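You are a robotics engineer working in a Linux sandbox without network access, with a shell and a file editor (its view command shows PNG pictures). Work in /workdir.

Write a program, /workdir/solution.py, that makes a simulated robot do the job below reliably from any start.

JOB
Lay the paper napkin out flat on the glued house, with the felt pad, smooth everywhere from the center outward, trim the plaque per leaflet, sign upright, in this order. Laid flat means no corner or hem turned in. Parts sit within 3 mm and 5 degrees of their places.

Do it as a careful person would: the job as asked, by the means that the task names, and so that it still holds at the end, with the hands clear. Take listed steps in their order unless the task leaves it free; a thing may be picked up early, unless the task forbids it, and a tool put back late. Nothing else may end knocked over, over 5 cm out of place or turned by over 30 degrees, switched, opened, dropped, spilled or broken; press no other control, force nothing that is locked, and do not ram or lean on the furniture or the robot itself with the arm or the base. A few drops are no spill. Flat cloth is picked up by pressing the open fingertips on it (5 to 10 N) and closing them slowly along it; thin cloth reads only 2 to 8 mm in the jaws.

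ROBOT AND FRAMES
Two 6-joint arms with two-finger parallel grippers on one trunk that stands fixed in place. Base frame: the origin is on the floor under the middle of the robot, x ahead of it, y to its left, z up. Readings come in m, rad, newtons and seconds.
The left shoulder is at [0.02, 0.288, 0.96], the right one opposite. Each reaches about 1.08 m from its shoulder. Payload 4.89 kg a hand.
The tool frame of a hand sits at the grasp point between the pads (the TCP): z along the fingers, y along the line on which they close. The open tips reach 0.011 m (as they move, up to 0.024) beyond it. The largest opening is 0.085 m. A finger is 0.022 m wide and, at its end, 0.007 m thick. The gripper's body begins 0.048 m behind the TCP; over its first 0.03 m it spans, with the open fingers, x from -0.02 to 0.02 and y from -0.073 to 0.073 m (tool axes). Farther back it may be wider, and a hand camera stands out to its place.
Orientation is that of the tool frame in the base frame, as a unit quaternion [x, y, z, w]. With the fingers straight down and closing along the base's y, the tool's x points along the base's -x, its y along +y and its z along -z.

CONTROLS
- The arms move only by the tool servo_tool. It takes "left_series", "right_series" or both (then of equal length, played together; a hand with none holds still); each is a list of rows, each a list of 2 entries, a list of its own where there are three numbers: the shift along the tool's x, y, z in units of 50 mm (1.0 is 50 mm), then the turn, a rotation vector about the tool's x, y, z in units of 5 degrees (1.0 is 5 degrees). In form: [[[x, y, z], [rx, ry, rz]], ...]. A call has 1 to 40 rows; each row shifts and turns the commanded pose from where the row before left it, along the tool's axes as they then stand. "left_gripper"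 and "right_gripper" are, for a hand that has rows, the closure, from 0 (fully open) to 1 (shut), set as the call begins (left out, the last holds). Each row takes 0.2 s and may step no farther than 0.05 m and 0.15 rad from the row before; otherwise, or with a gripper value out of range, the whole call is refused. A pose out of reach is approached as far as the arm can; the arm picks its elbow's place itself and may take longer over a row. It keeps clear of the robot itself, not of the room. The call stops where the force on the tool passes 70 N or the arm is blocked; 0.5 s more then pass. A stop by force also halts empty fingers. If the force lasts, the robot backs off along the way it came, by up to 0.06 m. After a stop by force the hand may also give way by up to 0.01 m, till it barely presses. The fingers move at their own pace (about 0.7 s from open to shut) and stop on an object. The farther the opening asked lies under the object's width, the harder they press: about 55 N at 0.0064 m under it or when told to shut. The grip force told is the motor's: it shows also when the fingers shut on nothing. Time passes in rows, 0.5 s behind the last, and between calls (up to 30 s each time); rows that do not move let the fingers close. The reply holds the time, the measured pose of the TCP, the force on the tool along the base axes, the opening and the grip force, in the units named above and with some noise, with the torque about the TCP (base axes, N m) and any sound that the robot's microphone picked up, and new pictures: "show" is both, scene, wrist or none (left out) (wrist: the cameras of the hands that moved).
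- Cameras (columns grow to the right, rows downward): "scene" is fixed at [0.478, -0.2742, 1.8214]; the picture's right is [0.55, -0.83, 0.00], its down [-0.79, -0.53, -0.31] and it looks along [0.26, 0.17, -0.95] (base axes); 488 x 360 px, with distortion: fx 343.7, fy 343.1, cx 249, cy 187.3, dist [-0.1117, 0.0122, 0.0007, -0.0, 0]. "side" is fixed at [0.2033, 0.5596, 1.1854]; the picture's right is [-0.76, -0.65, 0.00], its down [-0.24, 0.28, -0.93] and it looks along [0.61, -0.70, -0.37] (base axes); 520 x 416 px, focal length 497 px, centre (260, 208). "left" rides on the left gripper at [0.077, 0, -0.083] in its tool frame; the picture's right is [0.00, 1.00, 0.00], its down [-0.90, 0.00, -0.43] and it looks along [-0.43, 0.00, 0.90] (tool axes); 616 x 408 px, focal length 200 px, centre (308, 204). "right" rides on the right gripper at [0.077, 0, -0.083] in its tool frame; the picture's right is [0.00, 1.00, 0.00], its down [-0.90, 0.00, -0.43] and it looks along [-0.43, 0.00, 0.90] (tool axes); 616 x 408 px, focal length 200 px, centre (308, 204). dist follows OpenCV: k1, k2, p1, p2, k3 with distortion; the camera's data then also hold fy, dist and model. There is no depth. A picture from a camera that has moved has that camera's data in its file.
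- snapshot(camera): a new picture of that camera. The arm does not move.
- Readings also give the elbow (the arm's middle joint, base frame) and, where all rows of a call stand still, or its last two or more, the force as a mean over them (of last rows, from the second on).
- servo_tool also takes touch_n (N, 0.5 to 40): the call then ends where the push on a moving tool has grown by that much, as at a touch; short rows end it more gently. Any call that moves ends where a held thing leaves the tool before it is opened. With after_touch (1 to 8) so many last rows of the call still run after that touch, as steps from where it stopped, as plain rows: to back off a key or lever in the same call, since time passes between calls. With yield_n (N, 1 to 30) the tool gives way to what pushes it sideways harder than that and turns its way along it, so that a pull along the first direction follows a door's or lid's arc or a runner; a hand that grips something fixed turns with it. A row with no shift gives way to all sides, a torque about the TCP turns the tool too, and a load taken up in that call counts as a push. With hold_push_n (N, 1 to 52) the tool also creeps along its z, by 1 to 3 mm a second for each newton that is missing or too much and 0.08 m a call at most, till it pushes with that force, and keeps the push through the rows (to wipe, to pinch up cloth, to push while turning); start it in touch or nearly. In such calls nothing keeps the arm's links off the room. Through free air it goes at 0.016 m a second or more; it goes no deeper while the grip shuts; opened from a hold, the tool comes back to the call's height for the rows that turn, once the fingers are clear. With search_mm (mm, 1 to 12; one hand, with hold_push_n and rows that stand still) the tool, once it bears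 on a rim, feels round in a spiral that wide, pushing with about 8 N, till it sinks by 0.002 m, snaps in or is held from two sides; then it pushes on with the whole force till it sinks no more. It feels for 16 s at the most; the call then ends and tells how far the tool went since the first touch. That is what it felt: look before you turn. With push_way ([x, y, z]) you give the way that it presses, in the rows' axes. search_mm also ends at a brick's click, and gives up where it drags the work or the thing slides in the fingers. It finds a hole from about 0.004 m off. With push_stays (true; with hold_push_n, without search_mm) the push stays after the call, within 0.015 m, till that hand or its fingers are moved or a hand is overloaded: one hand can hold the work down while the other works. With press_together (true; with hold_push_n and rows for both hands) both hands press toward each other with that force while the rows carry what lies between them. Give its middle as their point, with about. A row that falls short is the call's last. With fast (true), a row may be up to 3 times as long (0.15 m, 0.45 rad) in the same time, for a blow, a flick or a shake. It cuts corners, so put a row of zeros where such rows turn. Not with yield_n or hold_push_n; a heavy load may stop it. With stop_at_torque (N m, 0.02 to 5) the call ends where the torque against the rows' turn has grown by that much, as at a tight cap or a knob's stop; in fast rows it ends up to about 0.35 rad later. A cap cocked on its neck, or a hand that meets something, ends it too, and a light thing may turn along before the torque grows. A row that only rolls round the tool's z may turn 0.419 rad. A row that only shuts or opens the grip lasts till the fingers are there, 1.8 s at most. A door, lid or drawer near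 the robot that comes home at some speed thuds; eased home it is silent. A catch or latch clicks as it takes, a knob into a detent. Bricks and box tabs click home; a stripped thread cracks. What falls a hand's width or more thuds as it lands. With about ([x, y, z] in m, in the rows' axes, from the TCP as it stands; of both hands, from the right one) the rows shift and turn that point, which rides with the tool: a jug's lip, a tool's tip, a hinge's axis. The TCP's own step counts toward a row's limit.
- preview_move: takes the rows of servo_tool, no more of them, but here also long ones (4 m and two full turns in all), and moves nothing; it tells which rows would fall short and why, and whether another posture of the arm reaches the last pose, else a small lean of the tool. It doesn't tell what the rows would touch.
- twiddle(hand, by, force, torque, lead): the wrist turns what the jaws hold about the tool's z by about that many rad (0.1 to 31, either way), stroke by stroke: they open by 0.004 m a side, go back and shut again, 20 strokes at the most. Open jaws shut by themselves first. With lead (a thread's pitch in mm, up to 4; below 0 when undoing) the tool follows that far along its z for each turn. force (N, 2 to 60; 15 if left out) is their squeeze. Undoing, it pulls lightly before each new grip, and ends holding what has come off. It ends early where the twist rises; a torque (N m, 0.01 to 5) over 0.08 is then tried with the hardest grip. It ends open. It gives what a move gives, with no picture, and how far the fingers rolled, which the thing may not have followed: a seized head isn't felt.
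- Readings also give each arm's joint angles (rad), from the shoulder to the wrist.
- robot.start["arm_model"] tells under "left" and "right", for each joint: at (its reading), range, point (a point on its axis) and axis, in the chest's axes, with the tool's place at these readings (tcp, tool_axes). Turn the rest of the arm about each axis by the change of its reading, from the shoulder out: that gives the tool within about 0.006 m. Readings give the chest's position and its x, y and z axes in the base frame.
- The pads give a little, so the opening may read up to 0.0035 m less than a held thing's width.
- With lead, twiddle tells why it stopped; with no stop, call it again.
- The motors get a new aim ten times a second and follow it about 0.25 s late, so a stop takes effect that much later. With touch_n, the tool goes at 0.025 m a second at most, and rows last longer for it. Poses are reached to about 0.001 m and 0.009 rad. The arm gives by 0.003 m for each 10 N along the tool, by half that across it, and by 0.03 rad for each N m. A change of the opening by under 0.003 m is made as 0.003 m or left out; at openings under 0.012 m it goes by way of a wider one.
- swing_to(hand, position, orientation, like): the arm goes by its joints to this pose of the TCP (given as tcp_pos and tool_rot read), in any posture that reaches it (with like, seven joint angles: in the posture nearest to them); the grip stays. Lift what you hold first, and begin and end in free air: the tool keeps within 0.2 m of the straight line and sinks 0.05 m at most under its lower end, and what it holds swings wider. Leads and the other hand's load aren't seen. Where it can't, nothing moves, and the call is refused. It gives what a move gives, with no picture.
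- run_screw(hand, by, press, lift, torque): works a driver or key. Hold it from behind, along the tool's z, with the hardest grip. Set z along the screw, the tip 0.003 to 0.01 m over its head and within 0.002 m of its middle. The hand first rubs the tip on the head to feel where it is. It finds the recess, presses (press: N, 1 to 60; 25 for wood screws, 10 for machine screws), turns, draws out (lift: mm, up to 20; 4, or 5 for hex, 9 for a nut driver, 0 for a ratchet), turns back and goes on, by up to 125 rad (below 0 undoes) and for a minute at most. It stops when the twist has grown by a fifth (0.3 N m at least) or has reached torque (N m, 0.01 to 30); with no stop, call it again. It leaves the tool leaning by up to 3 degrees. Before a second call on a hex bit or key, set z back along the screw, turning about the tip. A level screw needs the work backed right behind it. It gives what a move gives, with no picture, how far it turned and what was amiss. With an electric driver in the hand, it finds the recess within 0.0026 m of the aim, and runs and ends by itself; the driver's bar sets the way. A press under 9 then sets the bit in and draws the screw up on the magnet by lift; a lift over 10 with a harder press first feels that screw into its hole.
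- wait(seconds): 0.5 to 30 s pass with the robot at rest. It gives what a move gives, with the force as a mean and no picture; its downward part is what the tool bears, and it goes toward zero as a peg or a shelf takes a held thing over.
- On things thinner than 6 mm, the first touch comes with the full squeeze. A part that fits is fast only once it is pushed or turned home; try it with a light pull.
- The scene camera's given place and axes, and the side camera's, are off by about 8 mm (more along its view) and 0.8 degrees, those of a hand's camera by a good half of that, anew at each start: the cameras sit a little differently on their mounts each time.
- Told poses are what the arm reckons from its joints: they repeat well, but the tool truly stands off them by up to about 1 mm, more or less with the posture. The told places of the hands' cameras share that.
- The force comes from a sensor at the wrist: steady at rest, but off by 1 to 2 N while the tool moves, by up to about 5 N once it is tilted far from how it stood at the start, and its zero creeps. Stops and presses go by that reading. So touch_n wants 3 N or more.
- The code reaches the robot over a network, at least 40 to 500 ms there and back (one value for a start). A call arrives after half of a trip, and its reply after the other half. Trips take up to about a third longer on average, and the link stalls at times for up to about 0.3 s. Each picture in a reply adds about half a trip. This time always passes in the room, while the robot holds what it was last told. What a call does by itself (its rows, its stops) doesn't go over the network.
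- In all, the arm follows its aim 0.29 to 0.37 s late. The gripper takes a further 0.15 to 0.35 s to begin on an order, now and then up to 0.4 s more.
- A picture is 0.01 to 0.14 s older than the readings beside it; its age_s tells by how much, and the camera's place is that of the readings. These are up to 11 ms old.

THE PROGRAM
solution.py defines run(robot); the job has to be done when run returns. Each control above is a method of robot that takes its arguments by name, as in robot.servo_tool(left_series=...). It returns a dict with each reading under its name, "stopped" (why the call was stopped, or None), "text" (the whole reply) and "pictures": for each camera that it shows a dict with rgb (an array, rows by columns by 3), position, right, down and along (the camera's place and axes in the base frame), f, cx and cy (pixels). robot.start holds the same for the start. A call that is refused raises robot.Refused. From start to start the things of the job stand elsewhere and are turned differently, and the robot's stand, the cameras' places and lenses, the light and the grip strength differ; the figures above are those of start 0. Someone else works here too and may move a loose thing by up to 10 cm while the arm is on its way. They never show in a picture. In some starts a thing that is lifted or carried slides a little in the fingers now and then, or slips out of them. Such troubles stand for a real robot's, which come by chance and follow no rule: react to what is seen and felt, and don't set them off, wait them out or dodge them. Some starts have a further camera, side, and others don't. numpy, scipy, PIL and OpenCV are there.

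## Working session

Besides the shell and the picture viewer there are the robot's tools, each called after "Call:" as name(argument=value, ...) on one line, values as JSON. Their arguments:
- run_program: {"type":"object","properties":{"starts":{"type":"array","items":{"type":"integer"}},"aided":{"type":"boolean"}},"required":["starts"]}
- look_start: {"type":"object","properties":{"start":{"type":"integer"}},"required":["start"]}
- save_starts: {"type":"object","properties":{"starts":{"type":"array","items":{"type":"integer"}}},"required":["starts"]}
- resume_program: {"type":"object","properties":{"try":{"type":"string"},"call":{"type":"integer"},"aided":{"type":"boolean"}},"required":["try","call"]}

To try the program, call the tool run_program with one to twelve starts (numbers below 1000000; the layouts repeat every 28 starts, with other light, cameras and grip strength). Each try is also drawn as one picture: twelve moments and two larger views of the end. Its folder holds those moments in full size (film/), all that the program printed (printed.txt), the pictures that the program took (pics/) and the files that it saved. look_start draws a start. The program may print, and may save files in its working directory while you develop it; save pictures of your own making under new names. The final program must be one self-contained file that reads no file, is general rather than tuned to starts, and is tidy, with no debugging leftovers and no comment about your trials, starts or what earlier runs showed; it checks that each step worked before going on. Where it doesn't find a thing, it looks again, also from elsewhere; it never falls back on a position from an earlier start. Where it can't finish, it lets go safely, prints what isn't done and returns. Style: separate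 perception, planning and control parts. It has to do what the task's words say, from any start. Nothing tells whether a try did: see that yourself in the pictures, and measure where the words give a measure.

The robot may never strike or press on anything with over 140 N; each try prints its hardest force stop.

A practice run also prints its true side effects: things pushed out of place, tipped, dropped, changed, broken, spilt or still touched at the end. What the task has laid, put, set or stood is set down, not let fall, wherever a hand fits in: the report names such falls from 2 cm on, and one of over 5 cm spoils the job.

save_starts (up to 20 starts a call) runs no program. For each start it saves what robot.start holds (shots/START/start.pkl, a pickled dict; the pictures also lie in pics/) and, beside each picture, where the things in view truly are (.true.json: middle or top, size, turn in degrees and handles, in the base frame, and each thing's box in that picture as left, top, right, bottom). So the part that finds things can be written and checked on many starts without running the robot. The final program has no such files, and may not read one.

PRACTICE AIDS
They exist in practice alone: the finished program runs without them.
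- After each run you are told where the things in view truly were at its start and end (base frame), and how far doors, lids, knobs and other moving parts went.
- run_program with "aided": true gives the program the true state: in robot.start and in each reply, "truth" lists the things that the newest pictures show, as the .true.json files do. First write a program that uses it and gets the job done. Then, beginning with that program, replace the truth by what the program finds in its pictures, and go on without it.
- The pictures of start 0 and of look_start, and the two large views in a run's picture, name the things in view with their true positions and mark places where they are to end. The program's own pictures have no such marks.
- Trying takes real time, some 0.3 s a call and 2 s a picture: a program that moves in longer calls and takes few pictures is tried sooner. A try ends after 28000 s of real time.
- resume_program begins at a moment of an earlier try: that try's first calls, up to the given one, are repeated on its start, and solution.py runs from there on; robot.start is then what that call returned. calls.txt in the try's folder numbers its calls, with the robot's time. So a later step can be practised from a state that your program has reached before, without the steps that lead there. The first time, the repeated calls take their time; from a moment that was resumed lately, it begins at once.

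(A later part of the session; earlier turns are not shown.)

View /workdir/v/a.png

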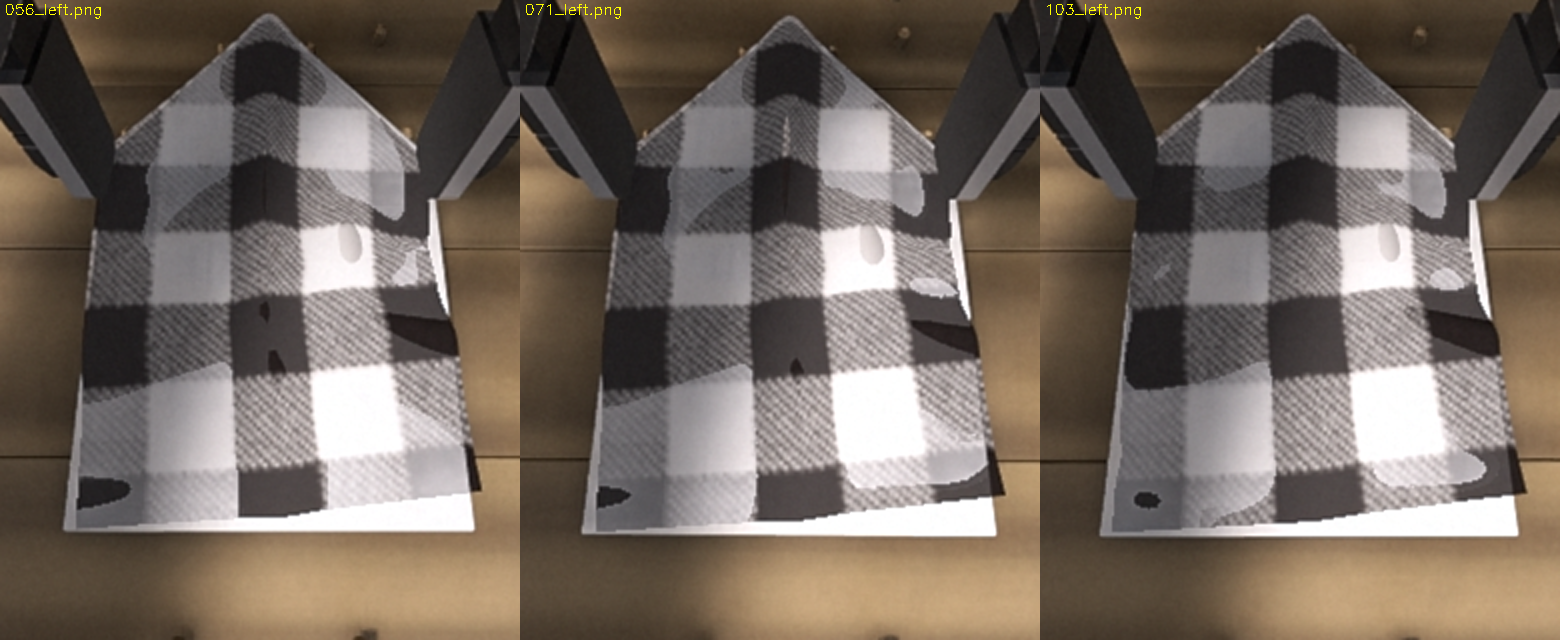

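```bash
cd /workdir; ls; ls exp tools; cat exp/base.py
```

```text
exp
pics
runs
shots
solution.py
start0
tools
v
exp:
base.py
e1.py
e10.py
e11.py
e12.py
e13.py
e14.py
e15.py
e16.py
e17.py
e18.py
e19.py
e2.py
e20.py
e21.py
e22.py
e23.py
e3.py
e4.py
e5.py
e6.py
e7.py
e8.py
e9.py

tools:
cal0.py
cam.py
crops.py
mont.py
truth.py
up.py
import numpy as np, cv2, time, pickle
from scipy.spatial.transform import Rotation as Rot
np.set_printoptions(precision=4,suppress=True,linewidth=200)
DOWN=np.diag([-1.,1,-1])
def Rz(a): return Rot.from_euler('z',a).as_matrix()
def Ry(a): return Rot.from_euler('y',a).as_matrix()
def down(yaw,pitch=0): return Rz(np.radians(yaw))@Ry(-np.radians(pitch))@DOWN
class Bot:
    def __init__(s,robot):
        s.r=robot; s.last=robot.start
    def pose(s,h):
        return np.array(s.last[h+'_tcp_pos'],float),Rot.from_quat(s.last[h+'_tool_rot']).as_matrix()
    def rows(s,p,R,way,step=0.04,turn=0.13):
        out=[]
        for p1,R1 in way:
            p1=np.array(p1,float)
            rv=Rot.from_matrix(R.T@R1).as_rotvec()
            n=max(1,int(np.ceil(max(np.linalg.norm(p1-p)/step,np.linalg.norm(rv)/turn))))
            d=(p1-p)/n
            for k in range(n):
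                out.append([list(R.T@d/0.05),list(np.degrees(rv/n)/5)])
                R=R@Rot.from_rotvec(rv/n).as_matrix()
            p=p1
        return out
    def servo(s,h,rows,grip=None,**kw):
        for i in range(0,len(rows),40):
            a={h+'_series':rows[i:i+40]}
            if grip is not None: a[h+'_gripper']=grip
            s.last=s.r.servo_tool(**a,**kw)
            if s.last['stopped']: print('stopped',s.last['stopped']); break
        return s.last
    def go(s,h,way,grip=None,step=0.04,turn=0.13,still=0,**kw):
        p,R=s.pose(h)
        r=s.servo(h,s.rows(p,R,way,step,turn)+[[[0,0,0],[0,0,0]]]*still,grip,**kw)
        p,R=s.pose(h)
        print(h,'t',r['clock'],'at',p,'err',p-way[-1][0],'rot',np.degrees(Rot.from_matrix(R@way[-1][1].T).as_rotvec()),'F',r[h+'_ft_force'],'w',r[h+'_width'],'q',r[h+'_joint angles'])
        return r
    def snap(s,c):
        r=s.r.snapshot(camera=c); return r
Z=[[0,0,0],[0,0,0]]
def tr(r,name='paper napkin'):
    for t in r.get('truth',[]):
        if t['name']==name: print('   TRUTH',{k:v for k,v in t.items() if k!='box'})
def lookat(cam,target,yaw):
    cam=np.array(cam,float); d=np.array(target)-cam
    pitch=np.degrees(np.arctan2(np.hypot(d[0],d[1]),-d[2]))-25.4
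    R=down(np.degrees(np.arctan2(d[1],d[0])),pitch)
    return cam-R@np.array([0.077,0,-0.083]),R
def pinch(b,h,x,y,yaw,g0,z=0.74,N=7):
    b.go(h,[([x,y,z+0.08],down(yaw))],grip=g0)
    b.go(h,[([x,y,z+0.033],down(yaw))])
    b.go(h,[([x,y,z+0.01],down(yaw))],step=0.002,touch_n=4)
    r=b.servo(h,[Z]*5,hold_push_n=N)
    for g in np.linspace(g0,1,int(round((1-g0)/0.1))+1)[1:]:
        r=b.servo(h,[Z]*3,grip=float(g),hold_push_n=N); print(g,r[h+'_width'],r[h+'_tcp_pos'],r[h+'_ft_force'],r[h+'_finger_force'])
def tr(r,name='paper napkin'):
    for t in r.get('truth',[]):
        if t['name']==name: print('   TRUTH',{k:v for k,v in t.items() if k not in('box','name','corners')})
def rot2(a): a=np.radians(a); return np.array([[np.cos(a),-np.sin(a)],[np.sin(a),np.cos(a)]])
def quiet(b,h,way,**kw):
    p,R=b.pose(h); step=kw.pop('step',0.04)
    a={h+'_series':b.rows(p,R,way,step)}
    b.last=b.r.servo_tool(**a,**kw); return b.last
def st(b,h,tag=''):
    r=b.last; print(tag,r['clock'],r[h+'_tcp_pos'],'F',r[h+'_ft_force'],'T',r[h+'_wrist_torque'],'w',r[h+'_width'],r[h+'_finger_force'],r['stopped'],[l for l in r['text'].split('\n') if 'sound' in l or 'click' in l or 'heard' in l])
STARTS= {0: [0.546, 0.133, 1.072, 0.539, -0.391, 1.01], 1: [0.534, 0.169, 1.047, 0.651, -0.313, 1.052], 2: [0.526, 0.195, 1.092, 0.541, -0.311, 1.066], 3: [0.54, 0.148, 1.071, 0.577, -0.344, 1.098], 4: [0.581, 0.127, 1.103, 0.511, -0.23, 1.109], 5: [0.542, 0.142, 1.022, 0.713, -0.28, 1.012], 6: [0.536, 0.165, 1.072, 0.636, -0.339, 1.112], 7: [0.558, 0.056, 1.032, 0.481, -0.358, 1.044], 8: [0.645, 0.291, 1.103, 0.641, -0.311, 1.036], 9: [0.666, 0.233, 1.052, 0.509, -0.235, 1.088], 10: [0.551, 0.104, 1.059, 0.504, -0.245, 1.073], 11: [0.529, 0.184, 1.105, 0.623, -0.325, 1.056], 12: [0.634, 0.204, 1.014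, 0.655, -0.294, 1.052], 13: [0.651, 0.214, 1.012, 0.582, -0.269, 1.008], 14: [0.657, 0.216, 1.03, 0.644, -0.408, 1.077], 15: [0.534, 0.168, 1.068, 0.623, -0.396, 1.106], 16: [0.537, 0.161, 1.105, 0.636, -0.241, 1.097], 17: [0.55, 0.11, 1.063, 0.692, -0.395, 1.042], 18: [0.544, 0.139, 1.117, 0.622, -0.382, 1.026], 19: [0.599, 0.138, 1.063, 0.578, -0.309, 1.068], 20: [0.517, 0.216, 1.111, 0.622, -0.303, 1.07], 21: [0.583, 0.204, 1.109, 0.562, -0.227, 1.064], 22: [0.524, 0.2, 1.084, 0.551, -0.263, 1.067], 23: [0.593, 0.17, 1.074, 0.679, -0.398, 1.087], 24: [0.536, 0.166, 1.055, 0.593, -0.374, 1.073], 25: [0.546, 0.124, 1.118, 0.557, -0.259, 1.065], 26: [0.539, 0.153, 1.093, 0.519, -0.211, 1.111], 27: [0.591, 0.213, 1.11, 0.543, -0.246, 1.074], 28: [0.558, 0.057, 1.052, 0.577, -0.346, 1.053], 29: [0.597, 0.17, 1.078, 0.627, -0.402, 1.043], 30: [0.625, 0.153, 1.069, 0.642, -0.332, 1.064], 31: [0.548, 0.115, 1.038, 0.69, -0.32, 1.059], 32: [0.584, 0.218, 1.043, 0.575, -0.312, 1.054], 33: [0.542, 0.141, 1.076, 0.574, -0.301, 1.083], 34: [0.512, 0.227, 1.083, 0.609, -0.243, 1.03], 35: [0.543, 0.138, 1.024, 0.518, -0.289, 1.117], 36: [0.535, 0.164, 1.063, 0.667, -0.378, 1.097], 37: [0.599, 0.269, 1.041, 0.526, -0.193, 1.087], 38: [0.568, 0.219, 1.091, 0.571, -0.307, 1.056], 39: [0.536, 0.164, 1.018, 0.606, -0.355, 1.043]}
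def which(robot):
    v=np.r_[robot.start['left_tcp_pos'],robot.start['right_tcp_pos']]
    return min(STARTS,key=lambda k:np.abs(v-STARTS[k]).sum())
def thing(r,name):
    return [t for t in r.get('truth',[]) if t['name']==name][0]
def brief(r,PL,A,tag=''):
    try: t=thing(r,'paper napkin')
    except IndexError: print(tag,'unseen'); return
    C=np.array(t['own_corners']); q=(C[:,:2]-PL)@rot2(A)*1e3-np.array([(-54,-84),(54,-84),(54,24),(-54,24)])
    c=(np.array(t['centre'][:2])-PL)@rot2(A)*1e3-[0,-16]
    print(tag,'c',np.round(c).astype(int),'corners',np.round(q).astype(int).tolist(),'z',np.round(C[:,2]*1e3-778).astype(int),'top',round(t['top_z']*1e3-778),'open',t['lies_open'])
import builtins
_go=Bot.go
def go(s,h,way,grip=None,step=0.04,turn=0.13,still=0,**kw):
    p,R=s.pose(h)
    return s.servo(h,s.rows(p,R,way,step,turn)+[Z]*still,grip,**kw)
Bot.go=go
def servo(s,h,rows,grip=None,**kw):
    for i in range(0,len(rows),40):
        a={h+'_series':rows[i:i+40]}
        if grip is not None: a[h+'_gripper']=grip
        s.last=s.r.servo_tool(**a,**kw)
        if s.last['stopped']:
            if 'as much as was asked' not in s.last['stopped']: print('stopped',s.last['stopped'])
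            break
    return s.last
Bot.servo=servo

def wrap(a,p=180): return (a+p/2)%p-p/2
def getpad(b,h,robot,zg=0.782):
    t=thing(robot.start,'felt pad'); xy=t['centre'][:2]; yaw=wrap(t['yaw'])
    p,R=b.pose(h)
    b.go(h,[([p[0],p[1],max(p[2],0.88)],R),([*xy,0.88],down(yaw))],grip=0.3)
    b.go(h,[([*xy,zg],down(yaw))],step=0.02,still=2)
    b.servo(h,[Z]*4,grip=1)
    b.go(h,[([*xy,0.85],down(yaw))],step=0.02)
def nap(b,cam='scene'):
    try: t=thing(b.snap(cam),'paper napkin')
    except IndexError: return None
    return t
def moved(t0,t):
    if t is None: return 'unseen'
    d=(np.array(t['own_corners'])-t0['own_corners'])*1e3
    return 'd%s top%d o%.2f'%(np.round(d[:,:2].mean(0)).astype(int).tolist(),round(t['top_z']*1e3-np.min(np.array(t['own_corners'])[:,2])*1e3),t['lies_open'])
def tipext(w): return np.interp(w,[0,17,25,34,42.5,51,59,68,77,85],[23.9,24.3,24.1,23.4,21.9,20.6,19.1,16.8,13.8,10.9])/1e3
def hold(b,h,xy,z,yaw,pitch,w,N):
    R=down(yaw,pitch); a=np.radians(pitch)
    # lowest edge of the tips on the point
    off=R@np.array([0.011*(1 if pitch>0 else -1 if pitch<0 else 0)*-1,0,tipext(w)])
    off2=R@np.array([0.011*(1 if pitch>0 else -1 if pitch<0 else 0),0,tipext(w)])
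    off=off if off[2]<off2[2] else off2
    p=np.r_[xy,z]-off
    b.go(h,[(p+[0,0,0.06],R)],grip=1-w/85)
    b.go(h,[(p+[0,0,0.008],R)],step=0.02)
    b.go(h,[(p+[0,0,-0.01],R)],step=0.002,touch_n=4)
    way=list(R.T@[0,0,-1.])
    b.servo(h,[Z]*5,hold_push_n=N,push_way=way,push_stays=True); st(b,h,'hold')
def frames(robot):
    t=thing(robot.start,'plaque'); PL=np.array(t['centre'][:2]); A=t['yaw']
    N=np.array(thing(robot.start,'paper napkin')['own_corners'])[:2,:2].mean(0)+[0.084,0]
    return PL,A,N
def lay(b,h,PL,A,N,u=0,v=-8,w=19,yaw=0,lift=0.86):
    x,y=N+rot2(-90)@[u/1e3,v/1e3]; g0=1-w/85
    b.go(h,[([x,y,0.82],down(yaw))],grip=g0)
    b.go(h,[([x,y,0.773],down(yaw))])
    b.go(h,[([x,y,0.75],down(yaw))],step=0.002,touch_n=4)
    b.servo(h,[Z]*5,hold_push_n=7)
    for g in ((1+g0)/2,1): b.servo(h,[Z]*3,grip=float(g),hold_push_n=7)
    print('w',b.last[h+'_width'])
    b.go(h,[([x,y,lift],down(yaw))],step=0.02)
    X,Y=PL+rot2(A)@[u/1e3,v/1e3]; R=down(yaw+A+90)
    b.go(h,[([X,Y,lift],R)],step=0.02); brief(b.snap('right'),PL,A,'over')
    b.go(h,[([X,Y,0.812],R)],step=0.01)
    b.go(h,[([X,Y,0.79],R)],step=0.002,touch_n=4);brief(b.snap('right'),PL,A,'down')
    b.servo(h,[Z]*3,hold_push_n=5)
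    for g in ((1+g0)/2,g0):
        b.servo(h,[Z]*3,grip=g,hold_push_n=5)
    b.go(h,[([X,Y,0.84],R)],step=0.01); brief(b.snap('right'),PL,A,'free')
def spread(b,h,PL,A,u,v,yaw,w0,w1,N=4):
    X,Y=PL+rot2(A)@[u/1e3,v/1e3]; R=down(yaw+A+90); z=0.778+tipext(w0)
    b.go(h,[([X,Y,z+0.025],R)],grip=1-w0/85,still=2)
    b.go(h,[([X,Y,z+0.006],R)],step=0.01)
    b.go(h,[([X,Y,z-0.01],R)],step=0.002,touch_n=3)
    b.servo(h,[Z]*3,hold_push_n=N)
    for w in np.linspace(w0,w1,int(np.ceil((w1-w0)/5))+1)[1:]:
        b.servo(h,[Z]*4,grip=float(1-w/85),hold_push_n=N)
    b.go(h,[([X,Y,z+0.035],R)],step=0.01); brief(b.snap('right'),PL,A,'spread %d %d %d'%(u,v,yaw))
def stroke(b,h,PL,A,a,e,yaw,N,step=0.006,z=0.82,cam='right',R=None):
    R=down(A+90+yaw) if R is None else R
    P=PL+rot2(A)@np.array(a)/1e3; E=PL+rot2(A)@np.array(e)/1e3
    b.go(h,[([*P,z+0.015],R)])
    b.go(h,[([*P,z-0.01],R)],step=0.002,touch_n=3)
    b.servo(h,[Z]*3,hold_push_n=N); p,_=b.pose(h)
    r=quiet(b,h,[(p+np.r_[E-P,0],R)],step=step,hold_push_n=N)
    F=r[h+'_ft_force']; zz=r[h+'_tcp_pos'][2]
    b.go(h,[([*E,z+0.02],R)],step=0.02)
    brief(b.snap(cam),PL,A,'%s>%s N%s F%s z%.4f'%(a,e,N,F,zz))
def Rx(a): return Rot.from_euler('x',a).as_matrix()
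def hold2(b,h,xy,z,R,w,N):
    tips=np.array([[sx*0.011,sy*(w/2e3+0.007),tipext(w)] for sx in(-1,1) for sy in(-1,1)])@R.T
    low=tips[tips[:,2]<tips[:,2].min()+1e-4].mean(0)
    p=np.r_[xy,z]-low
    b.go(h,[(p+[0,0,0.05],R)],grip=1-w/85)
    b.go(h,[(p+[0,0,0.008],R)],step=0.02)
    b.go(h,[(p+[0,0,-0.01],R)],step=0.002,touch_n=4)
    b.servo(h,[Z]*5,hold_push_n=N,push_way=list(R.T@[0,0,-1.]),push_stays=True); st(b,h,'hold'); print(p)
def tstroke(b,h,PL,A,a,e,yaw,N,tilt,v=40,cam='right',up=0.042):
    P=PL+rot2(A)@np.array(a)/1e3; E=PL+rot2(A)@np.array(e)/1e3
    R=down(yaw); d=np.r_[E-P,0]; s=R[:,1]*np.sign(R[:,1]@d)
    Q=Rot.from_rotvec(np.cross([0,0,1],s)*np.radians(tilt)).as_matrix(); R=Q@R
    T=np.r_[P,0.778+0.015*abs(np.sin(np.radians(tilt)))]+Q@[0,0,up]
    p,_=b.pose(h)
    b.go(h,[(T+[0,0,0.02],R)]); b.go(h,[(T+[0,0,0.006],R)])
    b.go(h,[(T-[0,0,0.01],R)],step=0.002,touch_n=3)
    way=list(R.T@[0,0,-1.])
    b.servo(h,[Z]*3,hold_push_n=N,push_way=way); p,R1=b.pose(h)
    r=quiet(b,h,[(p+d,R1)],step=v*0.2/1e3,hold_push_n=N,push_way=way)
    F=r[h+'_ft_force']; zz=r[h+'_tcp_pos'][2]
    b.go(h,[(T+d+[0,0,0.025],R)],step=0.02)
    brief(b.snap(cam),PL,A,'%s>%s N%s t%s F%s z%.4f'%(a,e,N,tilt,F,zz))
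def unhold(b,h):
    p,R=b.pose(h); b.go(h,[(p+[0,0,0.03],R)],step=0.01)
def dab(b,h,PL,A,a,e,R,N,zt,rows=1):
    P=PL+rot2(A)@np.array(a)/1e3; E=PL+rot2(A)@np.array(e)/1e3
    off=-R[:,2]*0.042
    T=np.r_[P+off[:2],zt]; d=np.r_[E-P,0]
    p,_=b.pose(h)
    b.go(h,[([p[0],p[1],max(p[2],zt+0.018)],R),(T+[0,0,0.018],R),(T+[0,0,0.004],R)],step=0.03)
    b.go(h,[(T-[0,0,0.006],R)],step=0.0015,touch_n=3)
    way=list(R.T@[0,0,-1.])
    b.servo(h,[Z]*2+[[list(R.T@d/0.05/rows),[0,0,0]]]*rows,hold_push_n=N,push_way=way)
    return b.last[h+'_ft_force'][2],b.last[h+'_tcp_pos'][2]
def shuffle(b,h,PL,A,R,N,s,K,zt,cam='right'):
    c=np.array([0,-13.]); ends=np.array([(-42,-13),(42,-13),(0,62),(0,-62),(-42,-62),(40,28),(42,-62),(-40,28)])
    for k in range(K):
        for i,e in enumerate(ends):
            d=e-c; L=np.linalg.norm(d); d=d/L
            a=c+d*(L-s)*k/(K-1)
            F,z=dab(b,h,PL,A,a,a+d*s,R,N,zt)
            if i%2==1 or k==0:
                brief(b.snap(cam),PL,A,'%d %d F%.1f went%.1f'%(k,i,F,z))
def rub(b,h,PL,A,a,e,R,N,zt,v=30,cam='right'):
    P=PL+rot2(A)@np.array(a)/1e3; E=PL+rot2(A)@np.array(e)/1e3
    off=-R[:,2]*0.042
    T=np.r_[P+off[:2],zt]; d=np.r_[E-P,0]
    b.go(h,[(T+[0,0,0.035],R)],step=0.03); b.go(h,[(T+[0,0,0.005],R)],step=0.02)
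    b.go(h,[(T-[0,0,0.006],R)],step=0.0015,touch_n=3)
    way=list(R.T@[0,0,-1.]); rows=max(1,int(round(np.linalg.norm(d)*1e3/v/0.2)))
    b.servo(h,[Z]*3,hold_push_n=N,push_way=way); p0,_=b.pose(h)
    b.servo(h,[[list(R.T@d/0.05/rows),[0,0,0]]]*rows,hold_push_n=N,push_way=way)
    F=b.last[h+'_ft_force']; p,_=b.pose(h)
    b.go(h,[(p+[0,0,0.035],R)],step=0.02)
    r=b.snap(cam); brief(r,PL,A,'%s>%s N%s F%s went%s'%(a,e,N,F,np.round((p-p0)*1e3,1)))
    try: return thing(r,'paper napkin')['lies_open']>0.88
    except IndexError: return True
def dab(b,h,PL,A,a,e,R,N,zt,rows=1):
    P=PL+rot2(A)@np.array(a)/1e3; E=PL+rot2(A)@np.array(e)/1e3
    off=-R[:,2]*0.042
    T=np.r_[P+off[:2],zt]; d=np.r_[E-P,0]
    b.go(h,[(T+[0,0,0.03],R)],step=0.03); b.go(h,[(T+[0,0,0.004],R)],step=0.015)
    b.go(h,[(T-[0,0,0.006],R)],step=0.0015,touch_n=3)
    way=list(R.T@[0,0,-1.])
    b.servo(h,[Z]*2,hold_push_n=N,push_way=way); p0,_=b.pose(h)
    b.servo(h,[[list(R.T@d/0.05/rows),[0,0,0]]]*rows,hold_push_n=N,push_way=way)
    F=b.last[h+'_ft_force'][2]; p,R1=b.pose(h)
    b.servo(h,[[list(R.T@[0,0,0.015]/0.05),[0,0,0]]]*2)
    return F,np.linalg.norm((p-p0)[:2])*1e3
def edge(b,h,PL,A,a,e,yaw,N,tilt,v=40,cam='right',up=0.042):
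    # a,e: path of the contact edge; tilt>0 leading edge down, about the closing axis
    P=PL+rot2(A)@np.array(a)/1e3; E=PL+rot2(A)@np.array(e)/1e3
    R=down(yaw); d=np.r_[E-P,0]; s=R[:,0]*np.sign(R[:,0]@d)
    Q=Rot.from_rotvec(np.cross([0,0,1],s)*np.radians(tilt)).as_matrix(); R=Q@R
    T=np.r_[P,0.7787]+Q@(np.array([0,0,up])-s*0.025*np.sign(tilt))
    p,_=b.pose(h)
    b.go(h,[(T+[0,0,0.03],R)]); b.go(h,[(T+[0,0,0.005],R)],step=0.015)
    b.go(h,[(T-[0,0,0.01],R)],step=0.002,touch_n=3)
    way=list(R.T@[0,0,-1.])
    b.servo(h,[Z]*3,hold_push_n=N,push_way=way); p,R1=b.pose(h)
    r=quiet(b,h,[(p+d,R1)],step=v*0.2/1e3,hold_push_n=N,push_way=way)
    F=r[h+'_ft_force']; zz=r[h+'_tcp_pos'][2]-T[2]
    b.servo(h,[[list(R.T@[0,0,0.015]/0.05),[0,0,0]]]*2)
    brief(b.snap(cam),PL,A,'%s>%s N%s t%s F%s z%.4f'%(a,e,N,tilt,F,zz))
def att(yaw,pitch,roll): return Rz(np.radians(yaw))@Ry(-np.radians(pitch))@Rx(np.radians(roll))@DOWN
def trial(b,h,PL,A,R,N,s=8,up=0.042,cam='right',dirs=((0,1),(0,-1),(1,0),(-1,0))):
    pts=np.array([[sx*0.025,sy*0.015,up] for sx in(-1,1) for sy in(-1,1)])@R.T
    zt=0.7785-pts[:,2].min(); mid=pts.mean(0); out=[]
    t0=thing(b.snap(cam),'paper napkin')
    for d in dirs:
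        P=PL+rot2(A)@[0,-0.013]; D=np.r_[rot2(A)@np.array(d)*s/1e3,0]
        T=np.r_[P-mid[:2],zt]
        b.go(h,[(T+[0,0,0.03],R)],step=0.03); b.go(h,[(T+[0,0,0.004],R)],step=0.015)
        b.go(h,[(T-[0,0,0.008],R)],step=0.0015,touch_n=3)
        way=list(R.T@[0,0,-1.])
        b.servo(h,[Z]*3,hold_push_n=N,push_way=way)
        r=b.servo(h,[[list(R.T@D/0.05/2),[0,0,0]]]*2,hold_push_n=N,push_way=way)
        b.servo(h,[[list(R.T@[0,0,0.015]/0.05),[0,0,0]]]*2)
        t=thing(b.snap(cam),'paper napkin')
        m=(np.array(t['centre'][:2])-t0['centre'][:2])@rot2(A)*1e3; t0=t
        out.append('%3d,%3d top%2d F%.0f z%.1f'%(*np.round(m),t['top_z']*1e3-778,r[h+'_ft_force'][2],(r[h+'_tcp_pos'][2]-zt)*1e3))
    return ' | '.join(out),t['lies_open']>0.96 and t['top_z']<0.778+0.014
def topview(b,h,PL,A,z=0.875):
    R=down(0,-10); c=np.r_[PL+rot2(A)@[0,-0.005],0.778]
    cam=c+[-0.045,0,0.125]
    b.go(h,[(cam-R@[0.077,0,-0.083],R)],grip=0,still=1,show='wrist')
```

View /workdir/start0/pics/000_scene.png

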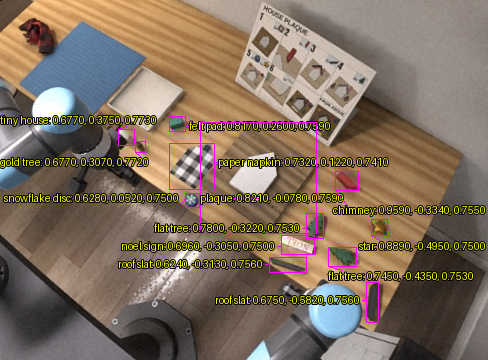

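```bash
cd /workdir; cat tools/truth.py tools/cam.py tools/cal0.py; cat shots/0/pics/000_scene.true.json | head -c 5000; ls runs
```

```text
import json,glob,numpy as np
def things(k):
    out={}
    for f in sorted(glob.glob(f'/workdir/shots/{k}/pics/*.true.json')):
        for t in json.load(open(f))['things']:
            n=t['name']; key=n
            c=t.get('centre',t.get('top'))
            if n in('roof slat','flat tree'):
                for i in (1,2):
                    key=f'{n} {i}'
                    if key not in out or np.allclose(out[key]['centre'],c,atol=0.003): break
            out.setdefault(key,t)
    return out
if __name__=='__main__':
    for k in range(28):
        T=things(k); s=f'{k:2d}'
        for n in ('plaque','paper napkin','felt pad','snowflake disc'):
            t=T.get(n); s+=f"  {n[:6]} {t['centre'][0]:.3f},{t['centre'][1]:.3f},{t.get('yaw',0):.0f}" if t else '  --'
        print(s)
import json,cv2,numpy as np
np.set_printoptions(precision=4,suppress=True,linewidth=200)
class Cam:
        d=json.load(open(path.replace('.png','.json'))); s.d=d
        s.bgr=cv2.imread(path); s.p=np.array(d['position'])
        R=np.array([d['right'],d['down'],d['along']]).T
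        U,_,V=np.linalg.svd(R); s.R=U@V
        s.K=np.array([[d['f'],0,d['cx']],[0,d.get('fy',d['f']),d['cy']],[0,0,1]]); s.D=np.array(d.get('dist',[0]*5),float)
    def proj(s,P):
        P=np.asarray(P,float); c=(P-s.p)@s.R
        x=c[...,0]/c[...,2]; y=c[...,1]/c[...,2]; r=x*x+y*y; k1,k2,p1,p2,k3=s.D
        g=1+k1*r+k2*r*r+k3*r**3
        xd=x*g+2*p1*x*y+p2*(r+2*x*x); yd=y*g+p1*(r+2*y*y)+2*p2*x*y
        return np.stack([xd*s.K[0,0]+s.K[0,2],yd*s.K[1,1]+s.K[1,2]],-1)
    def ray(s,uv):
        n=cv2.undistortPoints(np.asarray(uv,float).reshape(-1,1,2),s.K,s.D).reshape(-1,2)
        return np.c_[n,np.ones(len(n))]@s.R.T
    def hit(s,uv,z):
        r=s.ray(uv); return s.p+r*((z-s.p[2])/r[:,2])[:,None]
    def ortho(s,o,u,v,w,h,res):
        a,b=np.meshgrid((np.arange(int(w/res))+.5)*res,(np.arange(int(h/res))+.5)*res)
        m=s.proj(np.array(o)+a[...,None]*np.array(u)+b[...,None]*np.array(v)).astype(np.float32)-0.5
        return cv2.remap(s.bgr,m[...,0],m[...,1],cv2.INTER_CUBIC)
def tri(obs):
    A=np.zeros((3,3));b=np.zeros(3)
    for c,uv in obs:
        r=c.ray([uv])[0]; r/=np.linalg.norm(r); M=np.eye(3)-np.outer(r,r); A+=M; b+=M@c.p
    return np.linalg.solve(A,b)
import sys; sys.path.insert(0,'tools')
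from cam import *
from scipy.spatial.transform import Rotation as Rot
from scipy.optimize import least_squares
from scipy.ndimage import map_coordinates, gaussian_filter1d
P='runs/004_start0/pics/'
cams=[Cam(P+f'{n:03d}_right.png') for n in (10,11,13,14,16,19)]
for c in cams: c.p0,c.R0=c.p.copy(),c.R.copy(); c.g=cv2.cvtColor(c.bgr,cv2.COLOR_BGR2GRAY).astype(np.float32)
H=np.array([(-54,-84),(54,-84),(54,24),(0,84),(-54,24)])/1e3
def apply(x):
    for c in cams: c.p=c.p0+c.R0@x[:3]; c.R=c.R0@Rot.from_rotvec(x[3:6]).as_matrix()
def W(x,q,z=0.778):
    a=x[8]; return np.c_[q@np.array([[np.cos(a),np.sin(a)],[-np.sin(a),np.cos(a)]])+x[6:8],np.full(len(q),z)]
x=np.r_[np.zeros(6),0.821,-0.078,np.radians(-92),0]
for rng in (14,8,4,3):
    apply(x); obs=[]
    for c in cams:
        Q=[];N=[];U=[]
        for i in range(5):
            a,b=H[i],H[(i+1)%5]; A,B=W(x,np.array([a,b]))
            if np.cross(B-A,c.p-A)[2]<0: continue
            q=a+np.linspace(.08,.92,25)[:,None]*(b-a); uv=c.proj(W(x,q))
            d=uv[-1]-uv[0]; n=np.array([d[1],-d[0]])/np.linalg.norm(d)
            if n@(uv[0]-c.proj(W(x,np.zeros((1,2))))[0])<0:n=-n
            t=np.arange(-rng,rng+.01,.1); S=uv[:,None]+t[:,None]*n
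            g=-np.gradient(gaussian_filter1d(map_coordinates(c.g,[S[...,1]-.5,S[...,0]-.5],order=3),6,axis=1),axis=1)
            Q+=list(q);N+=[n]*25;U+=list(uv+t[g.argmax(1)][:,None]*n)
        obs.append((np.array(Q),np.array(N),np.array(U)))
    def res(x):
        apply(x); return np.concatenate([((c.proj(W(x,Q*(1+x[9])))-U)*N).sum(1) for c,(Q,N,U) in zip(cams,obs)]+[x[:3]/0.02,x[3:6]/0.02,[x[9]/0.001]])
    x=least_squares(res,x,loss='soft_l1',f_scale=.5,x_scale=1e-3).x; r=res(x)
    print(x[:3]*1e3,np.degrees(x[3:6]),x[6:8],np.degrees(x[8]),x[9],np.median(abs(r)),r.std())
apply(x)
a=x[8]; u=np.array([np.cos(a),np.sin(a),0]); v=np.array([np.sin(a),-np.cos(a),0])
def orth(z): return [c.ortho(np.r_[x[6:8],z]-.145*u-.15*v,u,v,.29,.3,.00025) for c in cams]
cv2.imwrite('v/a.png',np.hstack([np.median(orth(z),0).astype(np.uint8) for z in (0.758,0.765)]))
{"time_s": 0.0, "things": [{"name": "paper napkin", "centre": [0.732, 0.122, 0.741], "corners": [[0.664, 0.068, 0.74], [0.832, 0.122, 0.74], [0.832, 0.122, 0.74], [0.664, 0.176, 0.74]], "top_z": 0.743, "own_corners": [[0.664, 0.176, 0.74], [0.664, 0.068, 0.74], [0.772, 0.068, 0.74], [0.772, 0.176, 0.741]], "lies_open": 1.0, "box": [169, 143, 214, 189]}, {"name": "glued house", "top": [0.809, -0.078, 0.778], "size": [0.108, 0.145], "yaw": -92.0}, {"name": "felt pad", "centre": [0.817, 0.26, 0.759], "size": [0.05, 0.03, 0.039], "yaw": 142.0, "tilt": 0, "foot_top_z": [0.74, 0.779], "box": [169, 116, 185, 131]}, {"name": "plaque", "centre": [0.821, -0.078, 0.759], "size": [0.27, 0.28, 0.038], "yaw": -92.0, "tilt": 0, "foot_top_z": [0.74, 0.778], "box": [200, 122, 316, 233]}, {"name": "roof slat", "centre": [0.624, -0.313, 0.756], "size": [0.115, 0.014, 0.032], "yaw": -74.0, "tilt": 0, "foot_top_z": [0.74, 0.772], "box": [269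, 257, 306, 272]}, {"name": "roof slat", "centre": [0.675, -0.582, 0.756], "size": [0.115, 0.014, 0.032], "yaw": -158.0, "tilt": 0, "foot_top_z": [0.74, 0.772], "box": [366, 282, 378, 322]}, {"name": "chimney", "centre": [0.959, -0.334, 0.755], "size": [0.022, 0.077, 0.03], "yaw": -16.0, "tilt": 0, "foot_top_z": [0.74, 0.77], "box": [335, 171, 358, 190]}, {"name": "flat tree", "centre": [0.78, -0.322, 0.753], "size": [0.05, 0.082, 0.026], "yaw": -85.0, "tilt": 0, "foot_top_z": [0.74, 0.766], "box": [306, 213, 323, 238]}, {"name": "flat tree", "centre": [0.745, -0.435, 0.753], "size": [0.05, 0.082, 0.026], "yaw": 5.0, "tilt": 0, "foot_top_z": [0.74, 0.766], "box": [328, 247, 356, 266]}, {"name": "star", "centre": [0.889, -0.495, 0.75], "size": [0.049, 0.047, 0.02], "yaw": -143.0, "tilt": 0, "foot_top_z": [0.74, 0.76], "box": [371, 219, 387, 235]}, {"name": "snowflake disc", "centre": [0.628, 0.052, 0.75], "size": [0.042, 0.042, 0.02], "yaw": 174.0, "tilt": 0, "foot_top_z": [0.74, 0.76], "box": [185, 193, 199, 207]}, {"name": "noel sign", "centre": [0.696, -0.305, 0.75], "size": [0.1, 0.026, 0.02], "yaw": 103.0, "tilt": 0, "foot_top_z": [0.74, 0.76], "box": [281, 235, 314, 254]}, {"name": "gold tree", "centre": [0.677, 0.307, 0.772], "size": [0.025, 0.025, 0.065], "yaw": -180.0, "tilt": 0, "foot_top_z": [0.74, 0.805], "box": [135, 141, 145, 152]}, {"name": "tiny house", "centre": [0.677, 0.375, 0.773], "size": [0.044, 0.02, 0.066], "yaw": -84.0, "tilt": 0, "foot_top_z": [0.74, 0.806], "box": [118, 129, 134, 145]}]}002_start1
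004_start0
005_start0
006_start0
007_start0
008_start0
009_start0
010_start0
011_start12
011_start3
011_start4
011_start5
011_start6
011_start8
012_start1
012_start3
012_start4
012_start5
012_start6
012_start8
013_start1
013_start3
013_start4
013_start5
013_start6
013_start8
014_start3
014_start5
014_start8
015_start8
016_start8
017_start8
018_start1
018_start4
018_start5
019_start8
020_start8
021_start8
022_start8
023_start8
024_start8
025_start1
025_start4
025_start5
026_start1
026_start4
026_start5
027_start8
028_start8
029_start8
030_start8
031_start8
```

```bash
cd /workdir; cat exp/e23.py; cat runs/031*/printed.txt | tail -20; ls runs/031*/pics
```

```text
def run(robot):
    b=Bot(robot); h='left'
    PL,A=np.array([0.787,0.0]),-90
    topview(b,h,PL,A)
    spread(b,h,PL,A,38,-28,-90,68,84)
    topview(b,h,PL,A)
    spread(b,h,PL,A,-38,-28,-90,74,84)
    spread(b,h,PL,A,0,-60,0,74,84)
    spread(b,h,PL,A,0,0,0,74,84)
    topview(b,h,PL,A)
spread 38 -28 -90 c [0 2] corners [[4, 0], [3, 9], [-2, -2], [1, 1]] z [0 1 3 3] top 5 open 1.0
spread -38 -28 -90 c [0 2] corners [[4, 1], [3, 9], [-2, -2], [1, 1]] z [0 1 3 5] top 6 open 1.0
spread 0 -60 0 c [0 2] corners [[4, 1], [3, 10], [-2, -2], [1, 1]] z [0 1 3 5] top 6 open 1.0
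spread 0 0 0 c [0 2] corners [[4, 1], [3, 10], [-2, -2], [1, 1]] z [0 1 2 5] top 7 open 1.0
055_right.json
055_right.png
056_left.json
056_left.png
070_right.json
070_right.png
071_left.json
071_left.png
082_right.json
082_right.png
092_right.json
092_right.png
102_right.json
102_right.png
103_left.json
103_left.png
```

```bash
cd /workdir; ls runs/014_start8/pics | grep png | head -40; sed -n 1,45p runs/014_start8/calls.txt | cut -c1-150; cat tools/mont.py tools/crops.py
```

```text
000_left.png
000_right.png
000_scene.png
000_side.png
014_right.png
017_right.png
024_right.png
034_right.png
044_right.png
054_right.png
061_left.png
061_scene.png
1 3.8 s servo_tool
2 6.3 s servo_tool
3 7.6 s servo_tool
4 9.7 s servo_tool
5 11.7 s servo_tool
6 13.6 s servo_tool
7 19.9 s servo_tool
8 21.8 s servo_tool
9 25.1 s servo_tool
10 25.3 s snapshot
11 27.4 s servo_tool
12 29.7 s servo_tool
13 29.9 s snapshot
14 31.6 s servo_tool
15 33.5 s servo_tool
16 35.4 s servo_tool
17 37.1 s servo_tool
18 37.4 s snapshot
19 39.6 s servo_tool
20 40.9 s servo_tool
21 42.6 s servo_tool
22 44.1 s servo_tool
23 46.0 s servo_tool
24 48.1 s servo_tool
25 49.8 s servo_tool
26 50.1 s snapshot
27 51.9 s servo_tool
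28 53.2 s servo_tool
29 55.1 s servo_tool
30 56.6 s servo_tool
31 58.5 s servo_tool
32 60.6 s servo_tool
33 62.3 s servo_tool
34 62.6 s snapshot
35 64.6 s servo_tool
36 65.9 s servo_tool
37 67.6 s servo_tool
38 69.1 s servo_tool
39 71.2 s servo_tool
40 73.3 s servo_tool
41 75.0 s servo_tool
42 75.2 s snapshot
43 79.8 s servo_tool
44 83.0 s servo_tool
45 85.5 s servo_tool
import sys,cv2,numpy as np
# mont.py out cols scale files...
out=sys.argv[1]; cols=int(sys.argv[2]); s=float(sys.argv[3]); fs=sys.argv[4:]
ims=[]
for f in fs:
    im=cv2.imread(f)
    if im is None: continue
    im=cv2.resize(im,None,fx=s,fy=s,interpolation=cv2.INTER_AREA if s<1 else cv2.INTER_CUBIC)
    cv2.putText(im,f[-34:],(4,14),0,0.45,(0,255,255),1)
    ims.append(im)
H=max(i.shape[0] for i in ims); W=max(i.shape[1] for i in ims)
rows=(len(ims)+cols-1)//cols
M=np.zeros((rows*H,cols*W,3),np.uint8)
for k,i in enumerate(ims): M[k//cols*H:k//cols*H+i.shape[0],k%cols*W:k%cols*W+i.shape[1]]=i
cv2.imwrite(out,M)
import sys,cv2,numpy as np
# crops.py out cols scale x0 y0 x1 y1 flip files
out=sys.argv[1]; cols=int(sys.argv[2]); s=float(sys.argv[3]); x0,y0,x1,y1,flip=map(int,sys.argv[4:9]); ims=[]
for f in sys.argv[9:]:
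    im=cv2.imread(f)[y0:y1,x0:x1]
    if flip: im=im[::-1,::-1]
    im=cv2.resize(im,None,fx=s,fy=s,interpolation=cv2.INTER_CUBIC)
    cv2.putText(im,f.split('/')[-1],(4,14),0,0.5,(0,255,255),1); ims.append(im)
H=max(i.shape[0] for i in ims); W=max(i.shape[1] for i in ims)
rows=(len(ims)+cols-1)//cols
M=np.zeros((rows*H,cols*W,3),np.uint8)
for k,i in enumerate(ims): M[k//cols*H:k//cols*H+i.shape[0],k%cols*W:k%cols*W+i.shape[1]]=i
cv2.imwrite(out,M)
```

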